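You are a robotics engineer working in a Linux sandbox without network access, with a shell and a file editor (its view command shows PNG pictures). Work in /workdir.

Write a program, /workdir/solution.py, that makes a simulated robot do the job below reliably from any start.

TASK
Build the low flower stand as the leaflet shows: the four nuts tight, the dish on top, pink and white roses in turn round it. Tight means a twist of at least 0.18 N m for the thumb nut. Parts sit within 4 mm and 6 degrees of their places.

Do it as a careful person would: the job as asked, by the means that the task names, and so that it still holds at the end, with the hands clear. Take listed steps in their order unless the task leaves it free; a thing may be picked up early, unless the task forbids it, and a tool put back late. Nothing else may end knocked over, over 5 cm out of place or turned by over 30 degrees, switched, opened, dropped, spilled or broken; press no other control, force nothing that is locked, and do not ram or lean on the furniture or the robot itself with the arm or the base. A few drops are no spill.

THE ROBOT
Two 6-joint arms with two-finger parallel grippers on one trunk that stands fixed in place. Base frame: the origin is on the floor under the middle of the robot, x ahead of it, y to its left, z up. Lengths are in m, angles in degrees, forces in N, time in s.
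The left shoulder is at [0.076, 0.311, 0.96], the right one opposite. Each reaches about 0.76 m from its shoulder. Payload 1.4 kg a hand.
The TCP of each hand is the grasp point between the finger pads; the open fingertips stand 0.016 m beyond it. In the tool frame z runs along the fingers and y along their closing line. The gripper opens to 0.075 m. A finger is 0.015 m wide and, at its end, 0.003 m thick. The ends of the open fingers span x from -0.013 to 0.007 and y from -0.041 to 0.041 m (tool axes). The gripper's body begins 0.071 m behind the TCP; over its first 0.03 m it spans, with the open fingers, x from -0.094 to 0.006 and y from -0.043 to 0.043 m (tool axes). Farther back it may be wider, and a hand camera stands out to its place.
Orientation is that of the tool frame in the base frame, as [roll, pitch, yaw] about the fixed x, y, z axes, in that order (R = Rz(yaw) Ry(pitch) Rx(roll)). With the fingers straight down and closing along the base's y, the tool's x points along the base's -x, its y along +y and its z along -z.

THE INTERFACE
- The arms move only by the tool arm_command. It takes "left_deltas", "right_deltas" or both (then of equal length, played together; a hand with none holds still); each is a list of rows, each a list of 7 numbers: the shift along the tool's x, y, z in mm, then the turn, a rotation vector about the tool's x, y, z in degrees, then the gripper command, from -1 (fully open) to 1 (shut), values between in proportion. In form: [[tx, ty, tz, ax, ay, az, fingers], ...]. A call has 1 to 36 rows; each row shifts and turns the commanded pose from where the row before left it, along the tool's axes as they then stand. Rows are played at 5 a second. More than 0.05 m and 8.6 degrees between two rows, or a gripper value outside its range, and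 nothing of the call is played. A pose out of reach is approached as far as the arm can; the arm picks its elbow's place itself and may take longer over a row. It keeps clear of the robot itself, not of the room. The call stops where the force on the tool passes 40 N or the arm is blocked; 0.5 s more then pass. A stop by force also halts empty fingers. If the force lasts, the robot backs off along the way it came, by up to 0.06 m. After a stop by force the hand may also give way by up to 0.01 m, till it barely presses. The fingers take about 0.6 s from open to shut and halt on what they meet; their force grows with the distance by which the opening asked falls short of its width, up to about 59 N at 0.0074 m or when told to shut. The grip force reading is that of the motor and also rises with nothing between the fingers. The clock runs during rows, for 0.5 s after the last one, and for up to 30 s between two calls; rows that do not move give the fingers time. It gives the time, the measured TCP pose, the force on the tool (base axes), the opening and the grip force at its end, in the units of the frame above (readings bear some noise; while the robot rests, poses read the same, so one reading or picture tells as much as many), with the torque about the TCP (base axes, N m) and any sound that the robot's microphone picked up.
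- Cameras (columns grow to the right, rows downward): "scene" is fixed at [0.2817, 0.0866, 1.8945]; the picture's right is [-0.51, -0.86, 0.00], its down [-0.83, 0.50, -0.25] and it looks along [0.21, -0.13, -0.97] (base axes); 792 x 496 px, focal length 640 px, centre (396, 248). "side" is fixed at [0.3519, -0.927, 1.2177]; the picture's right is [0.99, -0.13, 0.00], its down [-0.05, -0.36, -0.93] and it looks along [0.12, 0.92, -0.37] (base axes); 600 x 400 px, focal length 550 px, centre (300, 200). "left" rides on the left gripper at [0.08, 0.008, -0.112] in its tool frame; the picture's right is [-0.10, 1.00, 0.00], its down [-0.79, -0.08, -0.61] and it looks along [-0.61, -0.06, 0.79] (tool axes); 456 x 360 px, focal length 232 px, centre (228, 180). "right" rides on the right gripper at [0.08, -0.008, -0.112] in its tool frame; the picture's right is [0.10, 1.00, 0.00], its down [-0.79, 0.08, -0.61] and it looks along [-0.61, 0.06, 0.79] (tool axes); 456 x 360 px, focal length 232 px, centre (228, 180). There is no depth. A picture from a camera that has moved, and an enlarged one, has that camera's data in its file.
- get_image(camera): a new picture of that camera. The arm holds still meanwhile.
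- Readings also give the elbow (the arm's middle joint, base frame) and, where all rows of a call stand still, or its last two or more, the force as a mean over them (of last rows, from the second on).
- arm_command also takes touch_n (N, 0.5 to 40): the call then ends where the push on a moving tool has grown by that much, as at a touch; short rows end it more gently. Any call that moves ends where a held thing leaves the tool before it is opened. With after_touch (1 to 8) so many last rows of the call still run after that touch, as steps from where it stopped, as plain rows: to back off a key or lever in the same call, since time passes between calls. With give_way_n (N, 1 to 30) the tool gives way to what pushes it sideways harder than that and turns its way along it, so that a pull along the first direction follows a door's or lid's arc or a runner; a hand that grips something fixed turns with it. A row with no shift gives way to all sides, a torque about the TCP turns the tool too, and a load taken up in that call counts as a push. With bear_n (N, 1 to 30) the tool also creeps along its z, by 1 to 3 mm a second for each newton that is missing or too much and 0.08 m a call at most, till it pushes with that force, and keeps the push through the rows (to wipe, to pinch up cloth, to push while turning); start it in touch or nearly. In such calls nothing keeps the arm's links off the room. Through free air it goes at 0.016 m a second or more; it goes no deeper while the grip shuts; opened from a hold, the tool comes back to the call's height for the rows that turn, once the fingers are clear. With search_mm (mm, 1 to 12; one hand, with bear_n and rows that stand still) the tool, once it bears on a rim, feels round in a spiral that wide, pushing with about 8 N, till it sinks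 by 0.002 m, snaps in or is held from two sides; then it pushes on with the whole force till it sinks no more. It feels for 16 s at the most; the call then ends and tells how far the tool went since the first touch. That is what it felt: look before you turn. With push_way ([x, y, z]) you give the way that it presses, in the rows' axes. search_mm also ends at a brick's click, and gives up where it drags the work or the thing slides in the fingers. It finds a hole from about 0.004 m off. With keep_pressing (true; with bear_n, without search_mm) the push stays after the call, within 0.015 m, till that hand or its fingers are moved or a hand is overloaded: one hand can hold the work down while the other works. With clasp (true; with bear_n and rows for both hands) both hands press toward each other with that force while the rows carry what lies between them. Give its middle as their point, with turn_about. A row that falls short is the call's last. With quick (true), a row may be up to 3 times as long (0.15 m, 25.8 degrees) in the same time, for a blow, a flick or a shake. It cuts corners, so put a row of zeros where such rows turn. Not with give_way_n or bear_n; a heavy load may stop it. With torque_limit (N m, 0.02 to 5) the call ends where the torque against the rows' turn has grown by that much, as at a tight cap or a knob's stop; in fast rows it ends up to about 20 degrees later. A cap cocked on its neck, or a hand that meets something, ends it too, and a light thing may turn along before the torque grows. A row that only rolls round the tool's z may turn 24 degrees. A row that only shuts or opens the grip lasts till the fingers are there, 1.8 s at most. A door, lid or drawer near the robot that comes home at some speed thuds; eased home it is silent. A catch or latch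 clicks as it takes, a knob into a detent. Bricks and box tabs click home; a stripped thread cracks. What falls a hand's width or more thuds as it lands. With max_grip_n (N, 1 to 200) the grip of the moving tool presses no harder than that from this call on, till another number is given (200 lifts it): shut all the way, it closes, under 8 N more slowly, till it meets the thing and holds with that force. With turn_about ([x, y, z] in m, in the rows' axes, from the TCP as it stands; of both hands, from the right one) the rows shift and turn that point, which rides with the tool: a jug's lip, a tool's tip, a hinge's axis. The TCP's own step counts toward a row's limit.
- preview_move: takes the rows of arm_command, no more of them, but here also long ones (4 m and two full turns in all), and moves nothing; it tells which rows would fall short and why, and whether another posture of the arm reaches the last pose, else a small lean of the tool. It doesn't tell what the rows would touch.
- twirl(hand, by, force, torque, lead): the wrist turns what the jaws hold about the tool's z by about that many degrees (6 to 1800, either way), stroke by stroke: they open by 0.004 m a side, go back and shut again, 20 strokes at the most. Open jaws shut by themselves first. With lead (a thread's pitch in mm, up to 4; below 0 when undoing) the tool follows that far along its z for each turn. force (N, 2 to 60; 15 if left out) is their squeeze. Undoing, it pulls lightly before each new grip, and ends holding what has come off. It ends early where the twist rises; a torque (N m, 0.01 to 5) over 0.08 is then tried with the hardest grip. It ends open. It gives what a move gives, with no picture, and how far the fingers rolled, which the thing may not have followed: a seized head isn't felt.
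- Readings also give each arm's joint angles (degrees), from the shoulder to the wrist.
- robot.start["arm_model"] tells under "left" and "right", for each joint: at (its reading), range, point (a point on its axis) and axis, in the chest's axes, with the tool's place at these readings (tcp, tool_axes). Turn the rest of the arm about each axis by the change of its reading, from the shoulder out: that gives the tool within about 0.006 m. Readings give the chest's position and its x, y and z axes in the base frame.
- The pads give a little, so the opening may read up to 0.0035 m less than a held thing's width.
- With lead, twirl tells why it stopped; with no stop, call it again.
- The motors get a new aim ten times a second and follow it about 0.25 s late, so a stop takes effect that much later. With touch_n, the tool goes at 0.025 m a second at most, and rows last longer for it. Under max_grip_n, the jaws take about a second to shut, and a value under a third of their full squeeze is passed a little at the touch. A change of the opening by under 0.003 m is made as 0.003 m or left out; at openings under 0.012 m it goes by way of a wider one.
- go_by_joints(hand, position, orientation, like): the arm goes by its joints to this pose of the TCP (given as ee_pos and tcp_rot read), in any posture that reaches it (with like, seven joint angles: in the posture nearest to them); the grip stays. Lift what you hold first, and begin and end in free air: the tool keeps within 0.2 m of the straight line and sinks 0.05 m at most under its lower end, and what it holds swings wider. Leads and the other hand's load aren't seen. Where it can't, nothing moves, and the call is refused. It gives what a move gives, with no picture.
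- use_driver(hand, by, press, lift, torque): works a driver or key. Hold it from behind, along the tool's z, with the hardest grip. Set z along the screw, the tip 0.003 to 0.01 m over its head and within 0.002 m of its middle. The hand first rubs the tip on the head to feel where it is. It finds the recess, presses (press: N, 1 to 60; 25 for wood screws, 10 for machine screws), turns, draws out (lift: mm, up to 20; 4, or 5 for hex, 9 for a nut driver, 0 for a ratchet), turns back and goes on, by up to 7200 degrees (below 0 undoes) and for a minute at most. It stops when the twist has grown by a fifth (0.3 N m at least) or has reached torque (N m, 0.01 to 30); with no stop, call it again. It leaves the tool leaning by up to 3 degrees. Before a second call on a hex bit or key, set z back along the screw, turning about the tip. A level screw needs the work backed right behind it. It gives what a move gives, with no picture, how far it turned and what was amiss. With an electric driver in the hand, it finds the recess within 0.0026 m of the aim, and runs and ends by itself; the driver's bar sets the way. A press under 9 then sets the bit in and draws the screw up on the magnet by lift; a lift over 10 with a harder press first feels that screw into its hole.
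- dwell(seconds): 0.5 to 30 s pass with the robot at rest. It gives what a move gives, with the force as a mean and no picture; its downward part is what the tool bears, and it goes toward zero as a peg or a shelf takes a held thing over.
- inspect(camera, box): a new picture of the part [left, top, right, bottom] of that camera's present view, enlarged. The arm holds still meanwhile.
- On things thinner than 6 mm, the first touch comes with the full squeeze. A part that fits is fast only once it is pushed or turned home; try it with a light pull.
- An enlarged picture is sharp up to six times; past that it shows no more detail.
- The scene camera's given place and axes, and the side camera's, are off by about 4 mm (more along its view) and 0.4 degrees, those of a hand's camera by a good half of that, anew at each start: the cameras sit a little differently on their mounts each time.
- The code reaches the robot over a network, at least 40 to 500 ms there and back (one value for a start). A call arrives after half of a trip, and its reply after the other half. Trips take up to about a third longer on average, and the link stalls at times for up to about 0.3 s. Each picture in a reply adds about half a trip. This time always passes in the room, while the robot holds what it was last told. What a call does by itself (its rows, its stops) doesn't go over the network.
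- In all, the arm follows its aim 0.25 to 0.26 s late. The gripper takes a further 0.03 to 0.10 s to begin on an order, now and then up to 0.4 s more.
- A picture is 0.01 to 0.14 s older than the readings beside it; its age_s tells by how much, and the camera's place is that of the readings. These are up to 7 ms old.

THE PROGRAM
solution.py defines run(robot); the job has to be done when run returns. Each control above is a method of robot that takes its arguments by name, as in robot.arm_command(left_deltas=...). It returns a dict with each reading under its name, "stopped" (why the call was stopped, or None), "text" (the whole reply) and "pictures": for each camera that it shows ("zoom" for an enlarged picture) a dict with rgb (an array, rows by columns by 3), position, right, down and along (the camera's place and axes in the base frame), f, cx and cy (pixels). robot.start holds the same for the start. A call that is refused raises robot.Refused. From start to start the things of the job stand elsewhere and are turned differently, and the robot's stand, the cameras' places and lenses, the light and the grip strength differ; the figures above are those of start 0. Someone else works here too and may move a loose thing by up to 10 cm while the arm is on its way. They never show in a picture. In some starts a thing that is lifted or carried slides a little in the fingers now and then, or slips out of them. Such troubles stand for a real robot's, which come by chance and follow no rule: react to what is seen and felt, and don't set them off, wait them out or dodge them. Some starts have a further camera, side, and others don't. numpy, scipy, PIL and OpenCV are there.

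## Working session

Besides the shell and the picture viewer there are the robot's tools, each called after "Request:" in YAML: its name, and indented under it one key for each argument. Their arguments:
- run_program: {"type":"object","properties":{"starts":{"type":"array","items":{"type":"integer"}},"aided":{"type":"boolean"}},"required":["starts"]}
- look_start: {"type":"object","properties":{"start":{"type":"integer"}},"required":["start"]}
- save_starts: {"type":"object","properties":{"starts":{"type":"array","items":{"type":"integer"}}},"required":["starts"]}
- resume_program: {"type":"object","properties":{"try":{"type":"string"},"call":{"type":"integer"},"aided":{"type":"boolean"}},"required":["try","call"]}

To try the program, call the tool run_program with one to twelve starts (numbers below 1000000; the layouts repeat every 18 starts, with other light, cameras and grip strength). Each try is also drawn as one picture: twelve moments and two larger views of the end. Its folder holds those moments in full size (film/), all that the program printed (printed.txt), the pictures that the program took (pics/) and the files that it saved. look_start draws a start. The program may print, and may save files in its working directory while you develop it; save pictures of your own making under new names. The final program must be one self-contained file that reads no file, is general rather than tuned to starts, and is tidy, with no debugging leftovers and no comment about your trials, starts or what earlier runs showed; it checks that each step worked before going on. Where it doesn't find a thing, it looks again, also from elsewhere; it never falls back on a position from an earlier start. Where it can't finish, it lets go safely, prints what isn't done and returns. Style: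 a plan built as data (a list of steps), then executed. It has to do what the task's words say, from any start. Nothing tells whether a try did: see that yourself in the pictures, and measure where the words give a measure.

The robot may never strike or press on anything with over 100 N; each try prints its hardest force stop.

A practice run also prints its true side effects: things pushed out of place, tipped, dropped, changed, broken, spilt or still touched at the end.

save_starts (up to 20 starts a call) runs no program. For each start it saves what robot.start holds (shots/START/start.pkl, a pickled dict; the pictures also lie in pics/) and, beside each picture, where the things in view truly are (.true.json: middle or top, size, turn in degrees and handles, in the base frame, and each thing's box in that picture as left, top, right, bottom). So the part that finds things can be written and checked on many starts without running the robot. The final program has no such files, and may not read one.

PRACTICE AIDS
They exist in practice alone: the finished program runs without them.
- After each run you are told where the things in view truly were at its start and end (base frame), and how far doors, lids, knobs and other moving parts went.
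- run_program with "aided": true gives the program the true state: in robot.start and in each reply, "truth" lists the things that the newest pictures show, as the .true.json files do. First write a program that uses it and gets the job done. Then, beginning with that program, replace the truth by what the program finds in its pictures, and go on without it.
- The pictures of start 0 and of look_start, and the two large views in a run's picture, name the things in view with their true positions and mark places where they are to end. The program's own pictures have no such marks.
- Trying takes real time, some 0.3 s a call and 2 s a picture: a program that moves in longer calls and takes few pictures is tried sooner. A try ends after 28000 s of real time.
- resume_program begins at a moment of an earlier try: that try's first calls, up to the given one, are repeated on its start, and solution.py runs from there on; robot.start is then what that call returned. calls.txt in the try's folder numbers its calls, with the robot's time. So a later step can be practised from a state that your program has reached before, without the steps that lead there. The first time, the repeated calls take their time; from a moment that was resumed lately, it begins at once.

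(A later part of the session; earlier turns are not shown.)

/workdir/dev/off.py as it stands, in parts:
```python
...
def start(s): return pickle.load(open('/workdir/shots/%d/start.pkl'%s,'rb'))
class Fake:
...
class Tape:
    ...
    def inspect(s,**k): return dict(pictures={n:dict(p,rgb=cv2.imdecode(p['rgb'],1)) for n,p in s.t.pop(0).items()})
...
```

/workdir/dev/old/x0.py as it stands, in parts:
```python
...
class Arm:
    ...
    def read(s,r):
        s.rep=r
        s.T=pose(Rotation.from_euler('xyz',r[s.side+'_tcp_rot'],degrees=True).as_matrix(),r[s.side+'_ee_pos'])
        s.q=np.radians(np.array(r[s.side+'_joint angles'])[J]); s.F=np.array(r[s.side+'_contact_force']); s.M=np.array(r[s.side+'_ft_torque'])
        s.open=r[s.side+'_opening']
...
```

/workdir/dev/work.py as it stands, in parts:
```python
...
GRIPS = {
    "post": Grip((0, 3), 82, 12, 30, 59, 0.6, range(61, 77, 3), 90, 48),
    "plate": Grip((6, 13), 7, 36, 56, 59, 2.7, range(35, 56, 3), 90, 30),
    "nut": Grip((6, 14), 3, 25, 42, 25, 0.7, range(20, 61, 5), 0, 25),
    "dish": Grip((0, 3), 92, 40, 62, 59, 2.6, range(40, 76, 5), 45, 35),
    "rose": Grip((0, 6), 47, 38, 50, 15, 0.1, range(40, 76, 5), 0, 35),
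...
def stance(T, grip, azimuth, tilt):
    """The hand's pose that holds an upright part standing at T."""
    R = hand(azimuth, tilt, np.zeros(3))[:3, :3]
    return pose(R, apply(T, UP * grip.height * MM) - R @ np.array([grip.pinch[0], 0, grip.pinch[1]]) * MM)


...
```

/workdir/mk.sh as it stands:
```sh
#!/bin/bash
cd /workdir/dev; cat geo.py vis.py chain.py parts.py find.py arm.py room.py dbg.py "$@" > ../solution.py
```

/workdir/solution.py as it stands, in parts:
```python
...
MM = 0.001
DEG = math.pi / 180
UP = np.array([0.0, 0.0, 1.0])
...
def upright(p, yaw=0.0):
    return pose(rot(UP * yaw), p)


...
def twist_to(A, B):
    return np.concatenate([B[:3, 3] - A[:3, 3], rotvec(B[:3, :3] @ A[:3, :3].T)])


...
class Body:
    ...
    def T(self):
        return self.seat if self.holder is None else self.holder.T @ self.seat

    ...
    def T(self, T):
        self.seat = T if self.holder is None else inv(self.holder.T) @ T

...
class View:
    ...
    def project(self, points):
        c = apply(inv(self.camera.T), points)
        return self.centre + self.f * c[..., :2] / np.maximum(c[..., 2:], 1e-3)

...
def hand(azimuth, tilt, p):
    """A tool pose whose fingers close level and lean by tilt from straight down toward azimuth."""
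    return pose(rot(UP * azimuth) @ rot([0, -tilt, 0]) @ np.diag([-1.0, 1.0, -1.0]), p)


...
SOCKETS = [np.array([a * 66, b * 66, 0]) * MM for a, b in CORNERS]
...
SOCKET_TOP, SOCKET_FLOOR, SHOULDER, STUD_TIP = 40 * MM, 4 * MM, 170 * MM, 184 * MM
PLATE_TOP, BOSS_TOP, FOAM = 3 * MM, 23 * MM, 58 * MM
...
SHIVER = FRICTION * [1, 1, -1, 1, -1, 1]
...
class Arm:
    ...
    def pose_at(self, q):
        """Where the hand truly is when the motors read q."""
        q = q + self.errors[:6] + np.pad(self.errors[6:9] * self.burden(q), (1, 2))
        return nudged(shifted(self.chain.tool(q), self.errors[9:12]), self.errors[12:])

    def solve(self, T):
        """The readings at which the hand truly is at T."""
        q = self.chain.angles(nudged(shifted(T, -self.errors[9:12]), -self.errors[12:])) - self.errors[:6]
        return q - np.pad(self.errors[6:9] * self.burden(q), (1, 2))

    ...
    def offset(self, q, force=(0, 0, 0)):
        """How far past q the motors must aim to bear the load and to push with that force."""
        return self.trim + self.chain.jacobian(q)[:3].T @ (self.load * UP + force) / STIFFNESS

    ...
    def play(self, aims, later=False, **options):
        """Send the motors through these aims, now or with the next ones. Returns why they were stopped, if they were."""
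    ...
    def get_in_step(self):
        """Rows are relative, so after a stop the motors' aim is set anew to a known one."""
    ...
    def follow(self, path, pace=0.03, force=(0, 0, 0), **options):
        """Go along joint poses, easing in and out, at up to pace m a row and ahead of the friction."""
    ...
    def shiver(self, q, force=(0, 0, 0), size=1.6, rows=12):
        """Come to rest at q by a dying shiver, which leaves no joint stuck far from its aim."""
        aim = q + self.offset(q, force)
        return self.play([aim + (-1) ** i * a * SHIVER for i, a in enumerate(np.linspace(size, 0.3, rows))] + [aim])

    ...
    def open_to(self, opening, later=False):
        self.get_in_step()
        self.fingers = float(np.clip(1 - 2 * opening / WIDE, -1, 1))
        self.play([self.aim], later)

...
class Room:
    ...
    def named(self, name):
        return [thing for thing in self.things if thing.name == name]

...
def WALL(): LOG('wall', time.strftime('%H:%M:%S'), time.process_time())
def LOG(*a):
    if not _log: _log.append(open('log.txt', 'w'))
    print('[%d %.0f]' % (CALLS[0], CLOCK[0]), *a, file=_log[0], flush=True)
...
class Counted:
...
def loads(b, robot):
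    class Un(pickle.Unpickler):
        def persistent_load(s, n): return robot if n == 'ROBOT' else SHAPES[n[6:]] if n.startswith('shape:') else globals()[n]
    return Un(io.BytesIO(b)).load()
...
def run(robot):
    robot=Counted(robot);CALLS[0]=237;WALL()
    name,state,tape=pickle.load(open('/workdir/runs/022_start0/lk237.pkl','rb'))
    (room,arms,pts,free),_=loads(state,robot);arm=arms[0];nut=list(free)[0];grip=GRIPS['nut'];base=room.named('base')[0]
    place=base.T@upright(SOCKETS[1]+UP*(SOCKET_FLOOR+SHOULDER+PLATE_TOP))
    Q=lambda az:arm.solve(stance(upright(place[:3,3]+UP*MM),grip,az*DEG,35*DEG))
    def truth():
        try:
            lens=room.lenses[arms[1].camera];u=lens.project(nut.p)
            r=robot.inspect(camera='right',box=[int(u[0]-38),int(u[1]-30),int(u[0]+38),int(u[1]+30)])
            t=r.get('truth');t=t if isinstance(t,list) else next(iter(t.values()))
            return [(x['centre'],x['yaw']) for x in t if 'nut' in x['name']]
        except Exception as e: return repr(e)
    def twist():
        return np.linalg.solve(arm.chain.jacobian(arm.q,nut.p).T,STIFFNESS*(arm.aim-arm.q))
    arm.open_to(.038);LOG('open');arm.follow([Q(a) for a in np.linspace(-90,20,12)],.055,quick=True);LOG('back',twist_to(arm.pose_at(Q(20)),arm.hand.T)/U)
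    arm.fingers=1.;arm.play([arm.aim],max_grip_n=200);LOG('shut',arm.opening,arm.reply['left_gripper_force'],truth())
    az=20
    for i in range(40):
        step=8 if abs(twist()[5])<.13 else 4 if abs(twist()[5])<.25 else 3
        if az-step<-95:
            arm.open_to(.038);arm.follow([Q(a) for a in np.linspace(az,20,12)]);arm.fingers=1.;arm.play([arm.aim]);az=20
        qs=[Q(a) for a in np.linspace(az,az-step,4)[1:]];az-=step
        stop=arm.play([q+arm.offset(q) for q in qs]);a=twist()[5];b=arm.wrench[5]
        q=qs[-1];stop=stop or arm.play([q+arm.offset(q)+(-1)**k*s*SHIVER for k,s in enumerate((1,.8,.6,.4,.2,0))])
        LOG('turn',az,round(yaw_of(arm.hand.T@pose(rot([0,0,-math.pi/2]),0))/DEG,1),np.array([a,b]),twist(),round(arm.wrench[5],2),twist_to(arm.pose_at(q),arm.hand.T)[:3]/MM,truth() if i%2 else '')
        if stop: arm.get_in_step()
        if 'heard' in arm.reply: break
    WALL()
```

View /tmp/m.png

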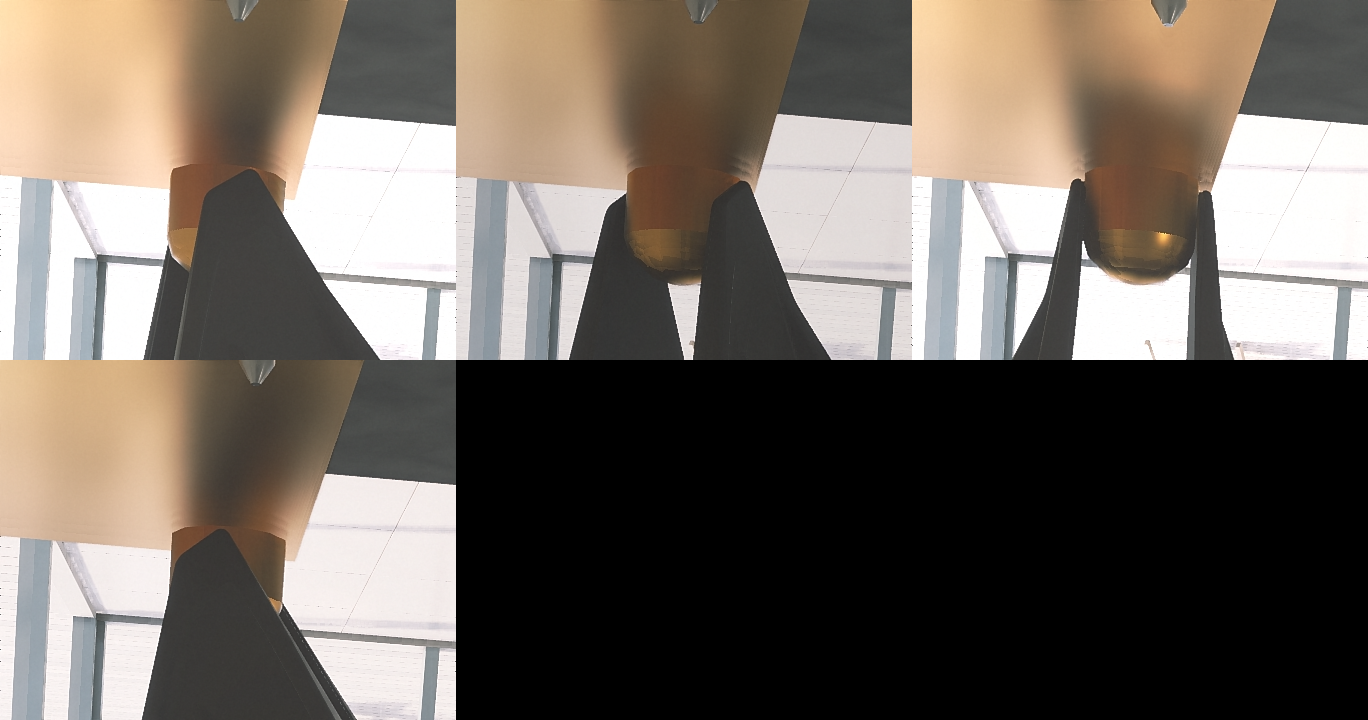

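```bash
cd /workdir; cat > dev/e8.py <<'EOF'
def run(robot):
    robot=Counted(robot);CALLS[0]=237;WALL()
    name,state,tape=pickle.load(open('/workdir/runs/022_start0/lk237.pkl','rb'))
    (room,arms,pts,free),_=loads(state,robot);arm=arms[0];nut=list(free)[0];grip=GRIPS['nut'];base=room.named('base')[0]
    place=base.T@upright(SOCKETS[1]+UP*(SOCKET_FLOOR+SHOULDER+PLATE_TOP))
    Q=lambda az:arm.solve(stance(upright(place[:3,3]+UP*2*MM),grip,az*DEG,35*DEG))
    def truth(first=False):
        try:
            lens=room.lenses[arms[1].camera];u=lens.project(nut.p)
            r=robot.inspect(camera='right',box=[int(u[0]-38),int(u[1]-30),int(u[0]+38),int(u[1]+30)])
            t=r.get('truth')
            if first: LOG('TRUTH',type(t),str(t)[:3000],r['text'][:600])
            t=t if isinstance(t,list) else [x for v in t.values() for x in v]
            return [(x['centre'],x['yaw']) for x in t if 'nut' in x['name'] and x['centre'][2]>.8]
        except Exception as e: return repr(e)
    def regrip(a,b):
        arm.open_to(.038);arm.follow([Q(x) for x in np.linspace(a,b,12)],.055,quick=True);arm.shiver(Q(b),rows=6)
        LOG('back',twist_to(arm.pose_at(Q(b)),arm.hand.T)/U,(arm.aim-arm.q)/DEG,arm.wrench)
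        arm.fingers=1.;arm.play([arm.aim],max_grip_n=200);LOG('shut',arm.opening,(arm.aim-arm.q)/DEG,arm.wrench)
    regrip(-90,20);truth(True)
    arm.follow([Q(x) for x in np.linspace(20,-70,12)],.055,quick=True);LOG('stroke',twist_to(arm.pose_at(Q(-70)),arm.hand.T)/U,(arm.aim-arm.q)/DEG,arm.wrench)
    regrip(-70,0);az=0
    for i in range(36):
        step=5
        if az-step<-60: regrip(az,0);az=0
        qs=[Q(a) for a in np.linspace(az,az-step,3)[1:]];az-=step
        stop=arm.play([q+arm.offset(q) for q in qs]);a=(arm.aim-arm.q)[3:]/DEG;b=arm.wrench[5]
        q=qs[-1];stop=stop or arm.play([q+arm.offset(q)+(-1)**k*s*SHIVER for k,s in enumerate((1,.8,.6,.4,.2,0))])
        LOG('turn',az,a,round(b,2),(arm.aim-arm.q)/DEG,arm.wrench,twist_to(arm.pose_at(q),arm.hand.T)/U,truth() if i%4==3 else '')
        if stop: arm.get_in_step()
        if 'heard' in arm.reply: break
    WALL()
EOF
./mk.sh work.py e8.py; cat dev/off.py; export OMP_NUM_THREADS=1; python3 - <<'EOF'
exec(open('/workdir/solution.py').read());exec(open('/workdir/dev/off.py').read())
EOF
```

```text
"""offline helpers: exec(open('/workdir/dev/off.py').read())"""
import runpy,os,json,glob,sys
os.chdir('/tmp')
exec(compile(open('/workdir/solution.py').read(),'/workdir/solution.py','exec'))
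def start(s): return pickle.load(open('/workdir/shots/%d/start.pkl'%s,'rb'))
class Fake:
    class Refused(Exception): pass
    def __init__(s,st):
        s.start=st;s.t=0;s.op={a:.075 for a in('left','right')};s.width=0;s.rows=0
        s.T={a:pose(Rotation.from_euler('xyz',st[a+'_tcp_rot'],degrees=True).as_matrix(),st[a+'_ee_pos']) for a in('left','right')}
    def reply(s):
        r=dict(clock=s.t,stopped=None,text='',pictures={})
        for a,T in s.T.items(): r.update({a+'_ee_pos':T[:3,3].copy(),a+'_tcp_rot':Rotation.from_matrix(T[:3,:3]).as_euler('xyz',degrees=True),a+'_opening':s.op[a],a+'_contact_force':[0,0,0],a+'_ft_torque':[0,0,0],a+'_gripper_force':0})
        return r
    def arm_command(s,**k):
        for a in s.T:
            for r in k.get(a+'_deltas',[]):
                r=np.array(r);assert norm(r[:3])<=50 and norm(r[3:6])<=8.6 and abs(r[6])<=1
                s.T[a]=s.T[a]@pose(rot(r[3:6]*DEG),r[:3]*MM);s.t+=.2;s.op[a]=max((1-r[6])/2*.075,s.width if r[6]==1 else 0)
        s.t+=.8;return s.reply()
    def go_by_joints(s,hand,position,orientation):
        s.T[hand]=pose(Rotation.from_euler('xyz',orientation,degrees=True).as_matrix(),position);s.t+=1;return s.reply()
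    def dwell(s,seconds): s.t+=seconds;return s.reply()
    def get_image(s,camera): return dict(pictures=s.start['pictures'])
class Tape:
    def __init__(s,t): s.t=list(t)
    def inspect(s,**k): return dict(pictures={n:dict(p,rgb=cv2.imdecode(p['rgb'],1)) for n,p in s.t.pop(0).items()})
    get_image=inspect
def untape(run,call):
    name,state,tape=pickle.load(open(glob.glob('/workdir/runs/%s*/lk%d.pkl'%(run,call))[0],'rb'))
    a,k=loads(state,Tape(tape));return name,a,k
def layout(s):
    """a Work on a perfect, blind robot, with the things of saved start s"""
    fake=Fake(start(s));w=Work(fake);room=w.room;f='/tmp/lay%d.pkl'%s
    if not os.path.exists(f):
        v=room.view(room.scene);tr=json.load(open(glob.glob('/workdir/shots/%d/pics/*scene.true.json'%s)[0]))
        tr=tr if isinstance(tr,list) else next(x for x in tr.values() if isinstance(x,list))
        get=lambda n:np.array([t['centre'] for t in tr if n in t['name']]);turn=lambda n:next(t['yaw'] for t in tr if n in t['name'])*DEG
        def put(n,p,yaw): t=room.add(n);t.T=upright((p[0],p[1],TABLE),yaw);return t
        put('dish',get('dish')[0],turn('dish')+math.pi/2);put('plate',get('plate')[0],turn('plate'));put('post rack',get('post').mean(0),turn('post')+math.pi/2);put('rose rack',get('rose').mean(0),turn('rose'))
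        for p in get('nut'): put('nut',p,0)
        b=room.add('base')
        if not room.find(b,v,norm(GRID-[.55,.02])<.07): b.T=upright((.54,0,TABLE));print('base guessed',s)
        while len(room.named('nut'))<4:
            n=room.add('nut')
            if not room.find(n,v): n.T=upright((.3+.06*(len(room.named('nut'))-3),.42,TABLE));print('nut guessed',s)
        if not room.find(room.add('leaflet'),v,(norm(GRID)>norm(b.p[:2]))&(norm(GRID-b.p[:2])<.45)): room.things.pop();print('no leaflet',s)
        pickle.dump([(t.name,t.T) for t in room.things if not t.holder],open(f,'wb'));room.things=[]
    for n,T in pickle.load(open(f,'rb')): room.add(n).T=T
    return w,fake
def blind():
    def look(self,arms,points=None,free=None):
        self.robot.t+=.7*len(arms);return {(None,t):(200,200) for t in self.things}
    Room.look=look;Room.find_fingers=lambda s,a:True
    def check(self,arm): pass
    Work.check_grip=check;Work.sits=lambda s,p,g:True
    Arm.bear=lambda s,steps,point,dither=1,**k:s.play([s.solve(shifted(T,UP*f[2]*.0005))+s.offset(s.q) for T,f in steps],**k)
```

```bash
cd /workdir; export OMP_NUM_THREADS=1; python3 - <<'EOF' 2>&1 | tail -5
exec(open('/workdir/dev/off.py').read())
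f=Fake(start(0));run(f);print(open('/tmp/log.txt').read()[-700:])
EOF
```

```text
                 ~~~~~~~~~~~~~~~~~~~~~~^^^^^^^^^^^^^^^^^^^^^^^^^^^^^^^^^^^^^^^^^^^^
  File "/workdir/solution.py", line 1166, in f
    r = getattr(s._r, k)(**kw)
  File "<string>", line 18, in arm_command
AssertionError
```

Request:
resume_program:
  try: "022_start0"
  call: 237
  aided: true

```text
start 0: the program ran to its end; ended at 835 s after 99 calls; force stops 0; side effects: frame top is still touched; frame nut is still touched; picture: runs/024_start0/film.png
truly, at the start (base frame, m): gilt post middle [0.706, 0.147, 0.84], turned -105.0 degrees; gilt post middle [0.654, 0.161, 0.84], turned -105.0 degrees; gilt post middle [0.601, 0.175, 0.84], turned -105.0 degrees; gilt post middle [0.549, 0.188, 0.84], turned -105.0 degrees; gilt top plate middle [0.651, 0.359, 0.751], turned -97.0 degrees; flower dish middle [0.657, -0.215, 0.792], turned -105.0 degrees; pink silk rose middle [0.425, -0.165, 0.776], turned -79.0 degrees; white silk rose middle [0.367, -0.176, 0.776], turned -79.0 degrees; pink silk rose middle [0.437, -0.223, 0.776], turned -79.0 degrees; white silk rose middle [0.378, -0.235, 0.776], turned -79.0 degrees; pink silk rose middle [0.449, -0.282, 0.776], turned -79.0 degrees; white silk rose middle [0.39, -0.294, 0.776], turned -79.0 degrees; pink silk rose middle [0.461, -0.341, 0.776], turned -79.0 degrees; white silk rose middle [0.402, -0.353, 0.776], turned -79.0 degrees; thumb nut middle [0.398, 0.273, 0.751], turned -77.0 degrees; thumb nut middle [0.508, 0.386, 0.751], turned -116.0 degrees
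truly, at the end (base frame, m): gilt post middle [0.474, 0.066, 0.836], turned -93.0 degrees; gilt post middle [0.473, -0.066, 0.836], turned -90.0 degrees; gilt post middle [0.606, 0.066, 0.836], turned -90.0 degrees; gilt post middle [0.605, -0.066, 0.836], turned -90.0 degrees; gilt top plate middle [0.537, 0.0, 0.926], turned 179.0 degrees; flower dish middle [0.657, -0.215, 0.792], turned -105.0 degrees; pink silk rose middle [0.425, -0.165, 0.776], turned -79.0 degrees; white silk rose middle [0.367, -0.176, 0.776], turned -79.0 degrees; pink silk rose middle [0.437, -0.223, 0.776], turned -79.0 degrees; white silk rose middle [0.378, -0.235, 0.776], turned -79.0 degrees; pink silk rose middle [0.449, -0.282, 0.776], turned -79.0 degrees; white silk rose middle [0.39, -0.294, 0.776], turned -79.0 degrees; pink silk rose middle [0.461, -0.341, 0.776], turned -79.0 degrees; white silk rose middle [0.402, -0.353, 0.776], turned -79.0 degrees; thumb nut middle [0.398, 0.273, 0.751], turned -77.0 degrees; thumb nut middle [0.508, 0.386, 0.751], turned -116.0 degrees
```

```bash
cd /workdir; grep TRUTH runs/024*/log.txt | cut -c1-400;  grep TRUTH runs/024*/log.txt | tail -c 700; grep -v TRUTH runs/024*/log.txt | cut -c1-220 | tail -60
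```

```text
[242 695] TRUTH <class 'list'> [{'name': 'gilt post', 'centre': [0.475, 0.065, 0.836], 'size': [0.012, 0.012, 0.184], 'yaw': -91.0, 'tilt': 1, 'foot_top_z': [0.744, 0.928]}, {'name': 'gilt post', 'centre': [0.474, -0.066, 0.836], 'size': [0.012, 0.012, 0.184], 'yaw': -90.0, 'tilt': 0, 'foot_top_z': [0.744, 0.928]}, {'name': 'gilt post', 'centre': [0.606, 0.066, 0.836], 'size': [0.012, 0.012, 0.184
8, 0.038, 0.057], 'yaw': -79.0, 'tilt': 0, 'foot_top_z': [0.748, 0.805]}, {'name': 'pink silk rose', 'centre': [0.461, -0.341, 0.776], 'size': [0.038, 0.038, 0.057], 'yaw': -79.0, 'tilt': 0, 'foot_top_z': [0.748, 0.805]}, {'name': 'white silk rose', 'centre': [0.402, -0.353, 0.776], 'size': [0.038, 0.038, 0.057], 'yaw': -79.0, 'tilt': 0, 'foot_top_z': [0.748, 0.805]}, {'name': 'thumb nut', 'centre': [0.398, 0.273, 0.751], 'size': [0.025, 0.025, 0.022], 'yaw': -77.0, 'tilt': 0, 'foot_top_z': [0.74, 0.762]}, {'name': 'thumb nut', 'centre': [0.508, 0.386, 0.751], 'size': [0.025, 0.025, 0.022], 'yaw': -116.0, 'tilt': 0, 'foot_top_z': [0.74, 0.762]}] 6.00 times; it has an f, cx and cy of its own
[237 0] wall 06:50:21 0.332297276
[240 694] back [ 0.39 -4.12 -2.25 -0.04  0.25  0.16] [ 0.33 -0.25  0.83 -0.68 -0.05  0.56] [ 0.6  -0.4   0.4   0.    0.03  0.01]
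[241 695] shut 0.0242 [ 0.3  -0.25  0.91 -0.9  -0.17  0.43] [ 1.1   0.6   0.2  -0.07 -0.03  0.  ]
[243 698] stroke [ 0.25 -0.   -3.28  0.92  0.49  1.33] [ 0.57  1.05 -0.66  0.57 -1.68  1.75] [-1.9   1.3  -0.5  -0.08  0.01  0.14]
[246 704] back [ 0.39 -3.77 -2.51 -0.04  0.34  0.13] [ 0.3  -0.15  0.57 -0.48 -0.06  0.48] [ 1.3  -0.9   1.1   0.02  0.01  0.  ]
[247 705] shut 0.0235 [ 0.27 -0.11  0.58 -0.8  -0.58  0.37] [-2.1   1.   -0.3  -0.11 -0.07 -0.02]
[249 708] turn -5 [-2.01 -1.48  2.15] 0.14 [ 0.32 -0.12  0.59 -1.01 -0.9   1.16] [-0.3   0.7   0.9  -0.05  0.03  0.07] [-0.29 -1.24 -2.63  0.43  0.43  1.11] 
[251 712] turn -10 [-1.27 -1.14  1.55] 0.12 [ 0.37 -0.29  0.84 -1.18 -1.04  1.22] [-0.2   1.2   0.3  -0.11 -0.02  0.06] [ 0.02 -1.5  -2.74  0.54  0.51  1.2 ] 
[253 715] turn -15 [-1.43 -1.32  1.78] 0.09 [ 0.38 -0.23  0.82 -1.15 -1.06  1.12] [ 1.9  -1.3   0.8  -0.05  0.1   0.06] [ 0.02 -1.44 -2.45  0.57  0.52  1.14] 
[256 718] turn -20 [-0.93 -1.28  1.5 ] 0.16 [ 0.34 -0.14  0.6  -0.91 -1.13  1.24] [-0.3   1.2   0.5  -0.02 -0.07  0.08] [ 0.2  -1.08 -2.69  0.5   0.49  1.32] []
[258 721] turn -25 [-0.98 -1.69  2.05] 0.22 [ 0.4  -0.25  0.78 -1.09 -1.37  1.55] [-0.3   0.5  -0.2  -0.01 -0.03  0.14] [ 0.19 -1.13 -2.89  0.59  0.64  1.66] 
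[260 724] turn -30 [-0.62 -1.87  2.22] 0.23 [ 0.41 -0.04  0.31 -0.43 -1.4   1.63] [ 0.6   0.2   1.9  -0.03 -0.05  0.12] [ 0.54 -1.34 -3.05  0.41  0.39  1.74] 
[262 728] turn -35 [-0.22 -2.15  2.63] 0.27 [ 0.46  0.03  0.2  -0.29 -1.63  1.94] [-0.4   0.6  -0.1   0.03 -0.01  0.19] [ 0.51 -1.27 -3.09  0.43  0.4   2.07] 
[265 731] turn -40 [ 0.21 -2.22  2.78] 0.41 [ 0.46  0.28 -0.19  0.17 -1.9   2.42] [-0.9  -0.3  -0.4   0.01  0.01  0.31] [ 0.65 -0.88 -2.83  0.34  0.28  2.6 ] []
[267 734] turn -45 [ 1.04 -2.48  3.42] 0.48 [ 0.37  0.35 -0.34  0.46 -2.05  2.76] [ 0.3  -1.1   0.8   0.04  0.06  0.34] [ 1.4  -0.16 -2.81  0.31  0.26  3.03] 
[269 737] turn -50 [ 1.37 -2.52  3.86] 0.52 [ 0.51  0.52 -0.62  0.88 -2.06  3.15] [-1.3   0.1  -0.4   0.03  0.08  0.44] [ 0.95 -1.37 -2.72  0.16  0.27  3.2 ] 
[271 740] turn -55 [ 1.08 -2.2   3.7 ] 0.66 [ 0.5   0.28 -0.12  0.4  -1.93  3.  ] [-0.8  -0.1   0.1   0.03  0.04  0.41] [ 1.04 -1.56 -2.53  0.37  0.54  2.98] 
[274 744] turn -60 [ 1.08 -2.43  3.86] 0.69 [ 0.52  0.17  0.22  0.12 -2.18  3.16] [ 0.2  -1.1  -0.1   0.09  0.01  0.49] [ 1.42 -1.14 -2.25  0.71  0.66  3.17] []
[277 750] back [ 0.77 -4.56 -2.36 -0.13  0.05 -0.02] [ 0.38 -0.04  0.31 -0.01 -0.1   0.37] [-0.6   0.   -0.6  -0.02 -0.05  0.  ]
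[278 751] shut 0.0234 [ 0.22 -0.05  0.41 -0.41 -0.51  0.16] [-1.    0.9   1.4  -0.04 -0.07  0.01]
[280 754] turn -5 [-0.92 -1.71  2.31] 0.26 [ 0.38 -0.1   0.35 -0.56 -1.56  2.09] [ 0.6   0.4   0.    0.   -0.01  0.24] [ 0.88 -1.02 -2.89  0.25 -0.04  2.16] 
[282 757] turn -10 [-0.62 -2.53  3.41] 0.63 [ 0.46 -0.26  0.62 -0.69 -2.21  2.93] [ 0.3  -0.6   0.9  -0.02  0.02  0.43] [ 1.79 -0.87 -2.67  0.25 -0.11  3.15] 
[284 760] turn -15 [-1.21 -2.84  3.71] 0.63 [ 0.53 -0.34  0.77 -0.72 -2.59  3.33] [ 0.6  -1.    0.7   0.07 -0.02  0.46] [ 2.28 -1.02 -2.49  0.28 -0.09  3.65] 
[287 763] turn -20 [-0.56 -3.07  4.  ] 0.63 [ 0.4  -0.21  0.4   0.01 -2.57  3.25] [-0.5  -0.6   0.9   0.08 -0.01  0.58] [ 3.64 -0.52 -2.68  0.1  -0.31  3.73] []
[289 767] turn -25 [ 0.19 -3.03  3.97] 0.6 [ 0.53 -0.1   0.22  0.44 -2.3   3.12] [ 2.1  -1.7   1.6   0.04  0.01  0.44] [ 3.41 -2.47 -2.42 -0.13 -0.34  3.35] 
[291 770] turn -30 [ 0.7  -2.74  3.87] 0.57 [ 0.54 -0.02 -0.03  0.78 -2.29  3.18] [ 0.9  -0.8  -0.1  -0.02  0.01  0.44] [ 3.38 -2.6  -2.82 -0.17 -0.31  3.38] 
[293 773] turn -35 [ 1.02 -2.37  3.1 ] 0.48 [ 0.5   0.09 -0.21  0.96 -1.74  2.45] [ 0.2  -0.5   0.3  -0.07 -0.03  0.31] [ 2.95 -3.02 -2.86 -0.16 -0.28  2.51] 
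[296 776] turn -40 [ 1.28 -2.    2.67] 0.26 [ 0.47  0.21 -0.33  0.87 -1.28  1.97] [ 0.1  -0.2  -0.5  -0.12  0.04  0.2 ] [ 1.82 -3.14 -2.86 -0.15 -0.08  1.88] []
[298 780] turn -45 [ 1.35 -1.3   2.22] 0.2 [ 0.48  0.3  -0.4   0.74 -1.14  1.78] [ 0.6  -0.3   0.4  -0.13  0.1   0.16] [ 0.89 -3.06 -2.89 -0.04  0.07  1.61] 
[300 783] turn -50 [ 1.53 -1.38  2.05] 0.25 [ 0.42  0.64 -0.97  1.16 -1.07  1.58] [-1.4   0.7   0.   -0.04  0.02  0.11] [ 0.33 -2.24 -3.01 -0.01 -0.09  1.45] 
[302 786] turn -55 [ 1.6  -2.09  2.98] 0.4 [ 0.47  0.59 -0.85  1.19 -1.78  2.48] [-0.2   0.1   0.5  -0.01  0.02  0.34] [ 1.2  -1.43 -3.07  0.27  0.02  2.5 ] 
[305 789] turn -60 [ 1.63 -2.4   3.52] 0.5 [ 0.6   0.66 -0.84  1.25 -2.14  3.06] [ 0.2  -0.7   0.8   0.06  0.05  0.37] [ 1.06 -1.72 -2.77  0.46  0.11  2.99] []
[308 795] back [-0.55 -3.98 -2.57  0.04  0.04 -0.1 ] [ 0.45  0.22 -0.12  0.11 -0.21  0.28] [ 1.1   0.4  -0.1  -0.01  0.   -0.01]
[309 796] shut 0.0237 [ 0.38  0.17  0.04 -0.28 -0.76  0.22] [-2.2   1.1   1.8  -0.08 -0.09 -0.02]
[311 800] turn -5 [-0.41 -1.79  1.94] 0.21 [ 0.5   0.18 -0.04 -0.36 -1.64  1.67] [ 0.2   1.    0.8  -0.11 -0.08  0.23] [-0.24 -0.93 -2.58  0.5  -0.17  1.74] 
[313 803] turn -10 [-0.39 -2.26  2.29] 0.28 [ 0.59  0.07  0.04 -0.23 -2.    1.99] [-0.6  -0.4   0.1  -0.04 -0.07  0.27] [ 0.45 -1.38 -2.75  0.51 -0.28  2.13] 
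[315 806] turn -15 [-0.26 -2.8   3.55] 0.54 [ 0.43  0.1  -0.07  0.03 -2.19  2.85] [ 1.5  -2.5   2.2   0.05  0.    0.47] [ 1.55 -0.5  -2.94  0.09 -0.26  3.14] 
[318 809] turn -20 [-0.25 -2.7   3.54] 0.58 [ 0.49  0.09 -0.06  0.19 -2.46  3.24] [-0.3  -1.3   0.1   0.1  -0.01  0.48] [ 2.03 -0.84 -2.77  0.02 -0.28  3.57] []
[320 812] turn -25 [ 0.67 -2.94  4.1 ] 0.62 [ 0.47  0.11 -0.19  0.63 -2.33  3.32] [ 0.9  -1.7   0.4   0.07  0.05  0.51] [ 2.71 -1.56 -2.82 -0.22 -0.31  3.59] 
[322 815] turn -30 [ 0.68 -2.61  3.69] 0.62 [ 0.6   0.05 -0.09  0.66 -2.43  3.39] [-0.4  -0.5   0.1   0.02  0.    0.47] [ 2.68 -2.52 -2.83 -0.13 -0.22  3.58] 
[324 818] turn -35 [ 1.03 -1.87  2.33] 0.24 [ 0.47  0.18 -0.36  0.97 -1.18  1.42] [-0.1   0.6  -1.   -0.09  0.01  0.12] [ 2.14 -3.31 -2.97 -0.05 -0.34  1.37] 
[327 822] turn -40 [ 1.53 -1.51  1.98] 0.17 [ 0.42  0.51 -0.95  1.56 -1.01  1.39] [ 1.   -0.3  -0.9  -0.09 -0.01  0.06] [ 1.78 -3.11 -3.   -0.25 -0.51  1.3 ] []
[329 825] turn -45 [ 2.03 -1.63  2.3 ] 0.19 [ 0.45  0.48 -0.89  1.53 -0.97  1.33] [-0.1  -0.8   0.7  -0.08 -0.01  0.11] [ 1.75 -3.42 -3.02 -0.19 -0.46  1.18] 
[331 828] turn -50 [ 2.1  -1.57  2.29] 0.22 [ 0.46  0.58 -1.02  1.68 -0.99  1.44] [-0.5   0.2   1.1  -0.06  0.    0.15] [ 1.71 -3.42 -2.95 -0.2  -0.47  1.26] 
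[333 831] turn -55 [ 2.17 -1.29  2.12] 0.22 [ 0.44  0.56 -1.03  1.69 -0.98  1.6 ] [-1.2  -0.4   0.9  -0.1   0.    0.14] [ 1.67 -3.3  -3.23 -0.17 -0.34  1.39] 
[336 835] turn -60 [ 1.94 -1.18  1.98] 0.17 [ 0.49  0.68 -1.2   1.85 -0.8   1.52] [-0.6  -0.8   1.5  -0.07 -0.05  0.1 ] [ 1.23 -3.87 -3.13 -0.24 -0.38  1.17] []
[336 835] wall 06:53:45 0.895650094
```

```bash
cd /workdir
sed -i 's/assert norm(r\[:3\])<=50 and norm(r\[3:6\])<=8.6/m=3 if k.get("quick") else 1;assert norm(r[:3])<=50*m and norm(r[3:6])<=8.6*m/' dev/off.py; cat dev/geo.py dev/vis.py
```

```text
import collections
import copy
import functools
import itertools
import math

import cv2
import numpy as np
from scipy.linalg import block_diag
from scipy.spatial import ConvexHull
from scipy.spatial.transform import Rotation

MM = 0.001
DEG = math.pi / 180
UP = np.array([0.0, 0.0, 1.0])


# ---------------------------------------------------------------- poses

def rot(vector):
    return cv2.Rodrigues(np.asarray(vector, float))[0]


def rotvec(R):
    sine = np.array([R[2, 1] - R[1, 2], R[0, 2] - R[2, 0], R[1, 0] - R[0, 1]]) / 2
    size, cosine = math.sqrt(sine @ sine), (R[0, 0] + R[1, 1] + R[2, 2] - 1) / 2
    if cosine < -0.9:
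        return Rotation.from_matrix(R).as_rotvec()
    return sine * (math.atan2(size, cosine) / size if size > 1e-9 else 1.0)


def pose(R, p):
    T = np.eye(4)
    T[:3, :3], T[:3, 3] = R, p
    return T


def upright(p, yaw=0.0):
    return pose(rot(UP * yaw), p)


def inv(T):
    return pose(T[:3, :3].T, -T[:3, :3].T @ T[:3, 3])


def apply(T, points):
    return np.asarray(points, float) @ T[:3, :3].T + T[:3, 3]


def shifted(T, step):
    return pose(T[:3, :3], T[:3, 3] + step)


def nudged(T, twist):
    """T shifted by twist[:3] and turned about its own origin by twist[3:], in base axes."""
    return pose(rot(twist[3:]) @ T[:3, :3], T[:3, 3] + twist[:3])


def twist_to(A, B):
    return np.concatenate([B[:3, 3] - A[:3, 3], rotvec(B[:3, :3] @ A[:3, :3].T)])


def yaw_of(T):
    return math.atan2(T[1, 0], T[0, 0])


def lean_of(T):
    return math.acos(min(1.0, T[2, 2]))


def wrap(angle, period=2 * math.pi):
    return (angle + period / 2) % period - period / 2


def norm(v):
    return np.linalg.norm(v, axis=-1)


def unit(v):
    return v / np.maximum(norm(v), 1e-12)[..., None]


def heading(angle):
    return np.array([math.cos(angle), math.sin(angle), 0.0])


# ---------------------------------------------------------------- shapes

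CORNERS = [(1, 1), (-1, 1), (-1, -1), (1, -1)]
FACETS = unit(np.array([way for way in itertools.product((-1.0, 0.0, 1.0), repeat=3) if any(way)]))


class Shape:
    """Edges that a camera can see, and convex lumps that hide edges and stand in the way."""

    def __init__(self):
        self.lines, self.rings, self.skins, self.lumps, self.hulls = [], [], [], [], []

    def lump(self, corners):
        corners = np.asarray(corners, float)
        planes = np.unique(ConvexHull(corners).equations.round(7), axis=0)
        middle = (corners.min(0) + corners.max(0)) / 2
        self.lumps.append((planes, middle, norm(corners - middle).max()))
        self.hulls.append(corners[ConvexHull(corners).simplices])
        return self

    def ball(self, middle, radius):
        self.lumps.append((np.column_stack([FACETS, -FACETS @ middle - radius]), middle, 1.15 * radius))
        return self

    def square(self, x, y, z, half_x, half_y):
        corners = [np.array([x + a * half_x, y + b * half_y, z]) for a, b in CORNERS]
        self.lines += [(corners[i - 1], corners[i]) for i in range(4)]
        return corners

    def box(self, x, y, half_x, half_y, low, high):
        below, above = (self.square(x, y, z, half_x, half_y) for z in (low, high))
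        self.lines += list(zip(below, above))
        return self.lump(below + above)

    def ring(self, x, y, z, radius):
        self.rings.append((np.array([x, y, z]), radius))
        return self

    def lathe(self, profile, x=0.0, y=0.0, outline=True):
        """A convex solid of revolution; the profile lists (radius, height) from below."""
        if outline:
            self.skins += [(np.array([x, y, 0.0]), a, b) for a, b in zip(profile, profile[1:])]
        angles = np.arange(16) * math.pi / 8
        return self.lump([(x + r * math.cos(a), y + r * math.sin(a), z) for r, z in profile for a in angles])

    def edges(self, eye, step):
        """Points on the edges as seen from eye, about step apart, and their directions."""
        points, ways = [np.zeros((0, 3))], [np.zeros((0, 3))]

        def spread(length, least=2):
            n = int(np.clip(round(length / step), least, 48))
            return (np.arange(n) + 0.5) / n

        for a, b in self.lines:
            s = 0.1 + 0.8 * spread(math.dist(a, b))
            points.append(a + s[:, None] * (b - a))
            ways.append(np.tile(b - a, (len(s), 1)))
        for middle, radius in self.rings:
            s = 2 * math.pi * spread(2 * math.pi * radius, 10)
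            points.append(middle + radius * np.stack([np.cos(s), np.sin(s), 0 * s], 1))
            ways.append(np.stack([-np.sin(s), np.cos(s), 0 * s], 1))
        for middle, (r0, z0), (r1, z1) in self.skins:
            e = eye - middle
            cosine = (r0 + (r1 - r0) * (e[2] - z0) / (z1 - z0)) / max(math.hypot(e[0], e[1]), 1e-6)
            if abs(cosine) < 1:
                s = spread(math.hypot(r1 - r0, z1 - z0), 1)
                for sign in (1, -1):
                    out = heading(math.atan2(e[1], e[0]) + sign * math.acos(cosine))
                    a, b = middle + r0 * out + z0 * UP, middle + r1 * out + z1 * UP
                    points.append(a + s[:, None] * (b - a))
                    ways.append(np.tile(b - a, (len(s), 1)))
        return np.vstack(points), unit(np.vstack(ways))

    def bounds(self):
        """A ball round all the lumps."""
        corners = np.array([middle + sign * radius for _, middle, radius in self.lumps for sign in (1, -1)])
        centre = (corners.min(0) + corners.max(0)) / 2
        return centre, max(math.dist(middle, centre) + radius for _, middle, radius in self.lumps)

    def surface(self):
        """Points all over the lumps, the closer together the smaller the lump."""
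        points = []
        for triangles, (_, _, radius) in zip(self.hulls, self.lumps):
            step = np.clip(radius / 4, 5 * MM, 11 * MM)
            spread = [triangles.reshape(-1, 3)]
            for triangle in triangles:
                n = int(norm(triangle - np.roll(triangle, 1, 0)).max() / step) + 1
                spread.append(np.array([(i, j, n - i - j) for i in range(n + 1) for j in range(n + 1 - i)]) @ triangle / n)
            spread = np.vstack(spread)
            points.append(spread[np.unique(np.round(spread / step), axis=0, return_index=True)[1]])
        return np.vstack(points)

    def hides(self, points, eye, margin=-0.15 * MM):
        hidden = np.zeros(len(points), bool)
        rays = eye - points
        lengths = (rays * rays).sum(1)
        for planes, middle, radius in self.lumps:
            along = np.clip(((middle - points) * rays).sum(1) / lengths, 0, 1)
            near = np.flatnonzero(~hidden & (norm(points + along[:, None] * rays - middle) < radius + abs(margin)))
            if len(near):
                height = points[near] @ planes[:, :3].T + planes[:, 3] - margin
                rate = rays[near] @ planes[:, :3].T
                t = -height / np.where(np.abs(rate) < 1e-12, 1e-12, rate)
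                enter = np.where(rate < 0, t, 0).max(1)
                leave = np.where(rate >= 0, t, 1).min(1)
                hidden[near] = np.maximum(enter, 0) < np.minimum(leave, 1)
        return hidden

    def clearance(self, points, beyond):
        """A lower bound of each point's distance from the lumps; a rough one past beyond."""
        gap = np.full(len(points), 1.0)
        for planes, middle, radius in self.lumps:
            rough = norm(points - middle) - radius
            near = rough < beyond
            if near.any():
                rough[near] = np.maximum(rough[near], (points[near] @ planes[:, :3].T + planes[:, 3]).max(1))
            gap = np.minimum(gap, rough)
        return gap


class Body:
    """A shape at a pose. With a holder it rides on that body."""

    def __init__(self, name, shape, T, holder=None, margin=-0.15 * MM):
        self.name, self.shape, self.holder, self.margin = name, shape, holder, margin
        self.T = T

    @property
    def T(self):
        return self.seat if self.holder is None else self.holder.T @ self.seat

    @T.setter
    def T(self, T):
        self.seat = T if self.holder is None else inv(self.holder.T) @ T

    @property
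    def p(self):
        return self.T[:3, 3]

    def ride(self, holder):
        T, self.holder = self.T, holder
        self.T = T

    def lineage(self):
        return [self] + (self.holder.lineage() if self.holder else [])


# ---------------------------------------------------------------- pictures

PAD = 120


def camera_pose(picture):
    u, _, v = np.linalg.svd(np.column_stack([picture["right"], picture["down"], picture["along"]]))
    return pose(u @ v, picture["position"])


class View:
    """One picture. Its camera is a Body, shared by all pictures taken from that very place."""

    def __init__(self, picture, camera, screens=()):
        self.rgb = np.asarray(picture["rgb"], np.float32)
        self.smooth = cv2.GaussianBlur(self.rgb, (0, 0), 0.7)
        self.f, self.centre = picture["f"], np.array([picture["cx"], picture["cy"]]) - 0.5
        self.size = np.array(self.rgb.shape[1::-1])
        self.camera, self.screens, self.maps = camera, list(screens), None

    def project(self, points):
        c = apply(inv(self.camera.T), points)
        return self.centre + self.f * c[..., :2] / np.maximum(c[..., 2:], 1e-3)

    def ray(self, pixel):
        flat = (np.asarray(pixel, float) - self.centre) / self.f
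        return np.concatenate([flat, np.ones_like(flat[..., :1])], -1) @ self.camera.T[:3, :3].T

    def on_level(self, pixel, z):
        ray = self.ray(pixel)
        return self.camera.p + ray * (z - self.camera.p[2]) / ray[..., 2:]

    def colours(self, pixels):
        pixels = np.asarray(pixels, np.float32)
        grid = pixels.reshape(pixels.shape[0], -1, 2)
        found = cv2.remap(self.smooth, grid[..., 0], grid[..., 1], cv2.INTER_CUBIC, borderMode=cv2.BORDER_REPLICATE)
        return found.reshape(*pixels.shape[:-1], 3)

    def shows(self, points, bodies, border=4):
        pixels = self.project(points)
        seen = np.all((pixels > border) & (pixels < self.size - 1 - border), 1)
        seen &= (points - self.camera.p) @ self.camera.T[:3, 2] > 0.02
        for body in itertools.chain(bodies, self.screens):
            if seen.any():
                back = inv(body.T)
                seen[seen] = ~body.shape.hides(apply(back, points[seen]), apply(back, self.camera.p), body.margin)
        return seen

    def outline(self, body, bodies, spacing=6.0):
        """The visible edge points of a body and their directions, in the body's frame."""
        eye = apply(inv(body.T), self.camera.p)
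        points, ways = body.shape.edges(eye, spacing * max(norm(eye), 0.1) / self.f)
        keep = norm(np.cross(ways, unit(points - eye))) > 0.15
        keep[keep] = self.shows(apply(body.T, points[keep]), bodies)
        return points[keep], ways[keep]

    def trace(self, body, points, ways):
        """Pixels and edge normals of such points, and how a shift of each point moves its edge."""
        R = self.camera.T[:3, :3]
        world = apply(body.T, points)
        c = (world - self.camera.p) @ R
        flat = c[:, :2] / c[:, 2:]
        d = ways @ body.T[:3, :3].T @ R
        along = unit(d[:, :2] - flat * d[:, 2:])
        normals = along[:, ::-1] * [1, -1]
        slope = np.column_stack([normals, -(normals * flat).sum(1)]) * (self.f / c[:, 2:]) @ R.T
        return self.centre + self.f * flat, normals, world, slope

    def find_edges(self, pixels, normals, reach):
        """For each pixel, how far along its normal the likeliest edge lies, and how sure that is."""
        offsets = np.arange(-int(2 * reach) - 3, int(2 * reach) + 4) * 1.0
        sideways = np.array([-1.5, 0, 1.5])[None, None, :, None] * (normals[:, ::-1] * [1, -1])[:, None, None]
        profile = self.colours(pixels[:, None, None] + offsets[None, :, None, None] * normals[:, None, None]
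                               + sideways).mean(2)
        steep = norm(profile[:, 2:] - profile[:, :-2]) / 2
        before, here, after = steep[:, :-2], steep[:, 1:-1], steep[:, 2:]
        where = offsets[2:-2] + 0.5 * (before - after) / np.minimum(before - 2 * here + after, -1e-6)
        sure = here ** 2 / (here ** 2 + 6.0 ** 2) * ((here >= before) & (here > after) & (here > 2.5))
        best = np.argmax(sure * np.exp(-0.5 * (where / reach) ** 2) * (1 + here / 100), 1)
        rows = np.arange(len(pixels))
        return np.where(sure[rows, best] > 0, where[rows, best], 99.0), sure[rows, best]

    def edge_maps(self):
        """For twelve directions, how much each pixel looks like an edge with that normal."""
        if self.maps is None:
            dx, dy = (cv2.Sobel(self.smooth, cv2.CV_32F, *d, scale=1 / 8) for d in ((1, 0), (0, 1)))
            xx, xy, yy = (dx * dx).sum(2), (dx * dy).sum(2), (dy * dy).sum(2)
            self.maps = []
            for k in range(12):
                c, s = math.cos(k * math.pi / 12), math.sin(k * math.pi / 12)
                power = np.maximum(c * c * xx + 2 * c * s * xy + s * s * yy, 0)
                fits = power / (power + 8.0 ** 2) * (power / (xx + yy + 1e-3)) ** 3
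                fits = cv2.GaussianBlur(fits, (0, 0), 0.8) - 0.7 * cv2.GaussianBlur(fits, (0, 0), 4.0)
                self.maps.append(np.pad(fits, PAD))
        return self.maps

    def best_shift(self, pixels, normals, reach):
        """The shift of up to reach pixels that lays these edges best on the picture's, and its score."""
        reach = int(min(reach, PAD - 20))
        maps = self.edge_maps()
        bins = np.round(np.arctan2(normals[:, 1], normals[:, 0]) * 12 / math.pi).astype(int) % 12
        score = np.zeros((2 * reach + 1, 2 * reach + 1), np.float32)
        corners = np.clip(np.round(pixels), -19, self.size + 18).astype(int) + PAD - reach
        for k, (x, y) in zip(bins, corners):
            score += maps[k][y:y + 2 * reach + 1, x:x + 2 * reach + 1]
        y, x = np.mgrid[-reach:reach + 1, -reach:reach + 1]
        score *= 1 - 0.15 * (x ** 2 + y ** 2) / reach ** 2
        best = np.unravel_index(np.argmax(score), score.shape)
        return np.array([x[best], y[best]], float), float(score[best])


def doubt(shift, turn, height=None, lean=None):
    """The covariance of a pose in base axes, from standard deviations in mm and degrees."""
    height, lean = shift if height is None else height, turn if lean is None else lean
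    return np.diag([shift * MM, shift * MM, height * MM, lean * DEG, lean * DEG, turn * DEG]) ** 2


def fit(views, targets, bodies, free, reaches=(4, 3, 2, 1.5, 1.2, 1.0), first=None):
    """Move the free bodies till the targets' edges lie on those in the views.

    free maps each to the doubt of its first seat. Returns, for each view and target, how many
    edge points are in sight and how many of them were found.
    """
    slots = {body: slice(6 * i, 6 * i + 6) for i, body in enumerate(free)}
    first = first or {body: body.seat for body in free}
    trust = block_diag(*[np.linalg.inv(covariance) for covariance in free.values()])
    for turn, reach in enumerate(reaches):
        if turn % 2 == 0:
            outlines = {(v, b): v.outline(b, bodies) for v in views for b in targets}
        matches = []
        for (view, body), (points, ways) in outlines.items():
            if len(points):
                pixels, normals, _, _ = view.trace(body, points, ways)
                offsets, sure = view.find_edges(pixels, normals, reach)
                matches.append((view, body, points, ways, pixels + offsets[:, None] * normals, sure))
        for _ in range(2):
            H = trust.copy()
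            g = trust @ np.concatenate([twist_to(body.T, body.T @ inv(body.seat) @ first[body]) for body in free])
            counts = {}
            for view, body, points, ways, found, sure in matches:
                pixels, normals, world, slope = view.trace(body, points, ways)
                error = ((found - pixels) * normals).sum(1)
                weight = sure / (1 + (error / (0.5 * reach)) ** 2) ** 2 / 0.7 ** 2
                A = np.zeros((len(points), len(trust)))
                for movers, sign in ((body.lineage(), 1), (view.camera.lineage(), -1)):
                    for mover in filter(slots.get, movers):
                        A[:, slots[mover]] += sign * np.hstack([slope, np.cross(world - mover.p, slope)])
                H += A.T @ (A * weight[:, None])
                g += A.T @ (weight * error)
                counts[view, body] = (len(points), int(((np.abs(error) < 1.0) & (sure > 0.2)).sum()))
            step = np.linalg.solve(H, g)
            for body, slot in slots.items():
                body.T = nudged(body.T, step[slot])
    covariance = np.linalg.inv(H)
    for body, slot in slots.items():
        body.doubt = covariance[slot, slot]
    return counts


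def seek(view, mover, covariance, targets, bodies, reach, guesses=None, tries=1):
    """Move one body till the targets lie on their edges, which may be up to reach pixels from a guess."""
    first, centre, found = mover.seat, mover.p, []
    outlines = [(b, *view.outline(b, bodies, 5.0)) for b in targets]
    if sum(len(points) for _, points, _ in outlines) < 8:
        return 0, 0
    for mover.T in guesses or [mover.T]:
        traces = [view.trace(*outline) for outline in outlines]
        pixels, normals, world = (np.vstack([t[i] for t in traces]) for i in range(3))
        shift, score = view.best_shift(pixels, normals, reach)
        point, sign = world.mean(0), -1 if mover in view.camera.lineage() else 1
        slopes = (view.project(point + MM * np.eye(3)) - view.project(point)).T / MM
        A = sign * np.hstack([slopes, np.cross(point - centre, slopes)])
        found.append((score, nudged(mover.T, covariance @ A.T @ np.linalg.solve(A @ covariance @ A.T + np.eye(2), shift))))
    results = []
    for _, mover.T in sorted(found, key=lambda f: -f[0])[:tries]:
        counts = fit([view], targets, bodies, {mover: covariance}, (3, 2.5, 2, 1.5, 1.2, 1), {mover: first})
        results.append((tally(counts), mover.seat, mover.doubt))
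    count, mover.seat, mover.doubt = max(results, key=lambda r: r[0][1])
    return count


def tally(counts, view=None, body=None):
    """Edge points in sight and edge points found, of one view or body or of all."""
    rows = [n for (v, b), n in counts.items() if view in (None, v) and body in (None, b)]
    return sum(n[0] for n in rows), sum(n[1] for n in rows)
```

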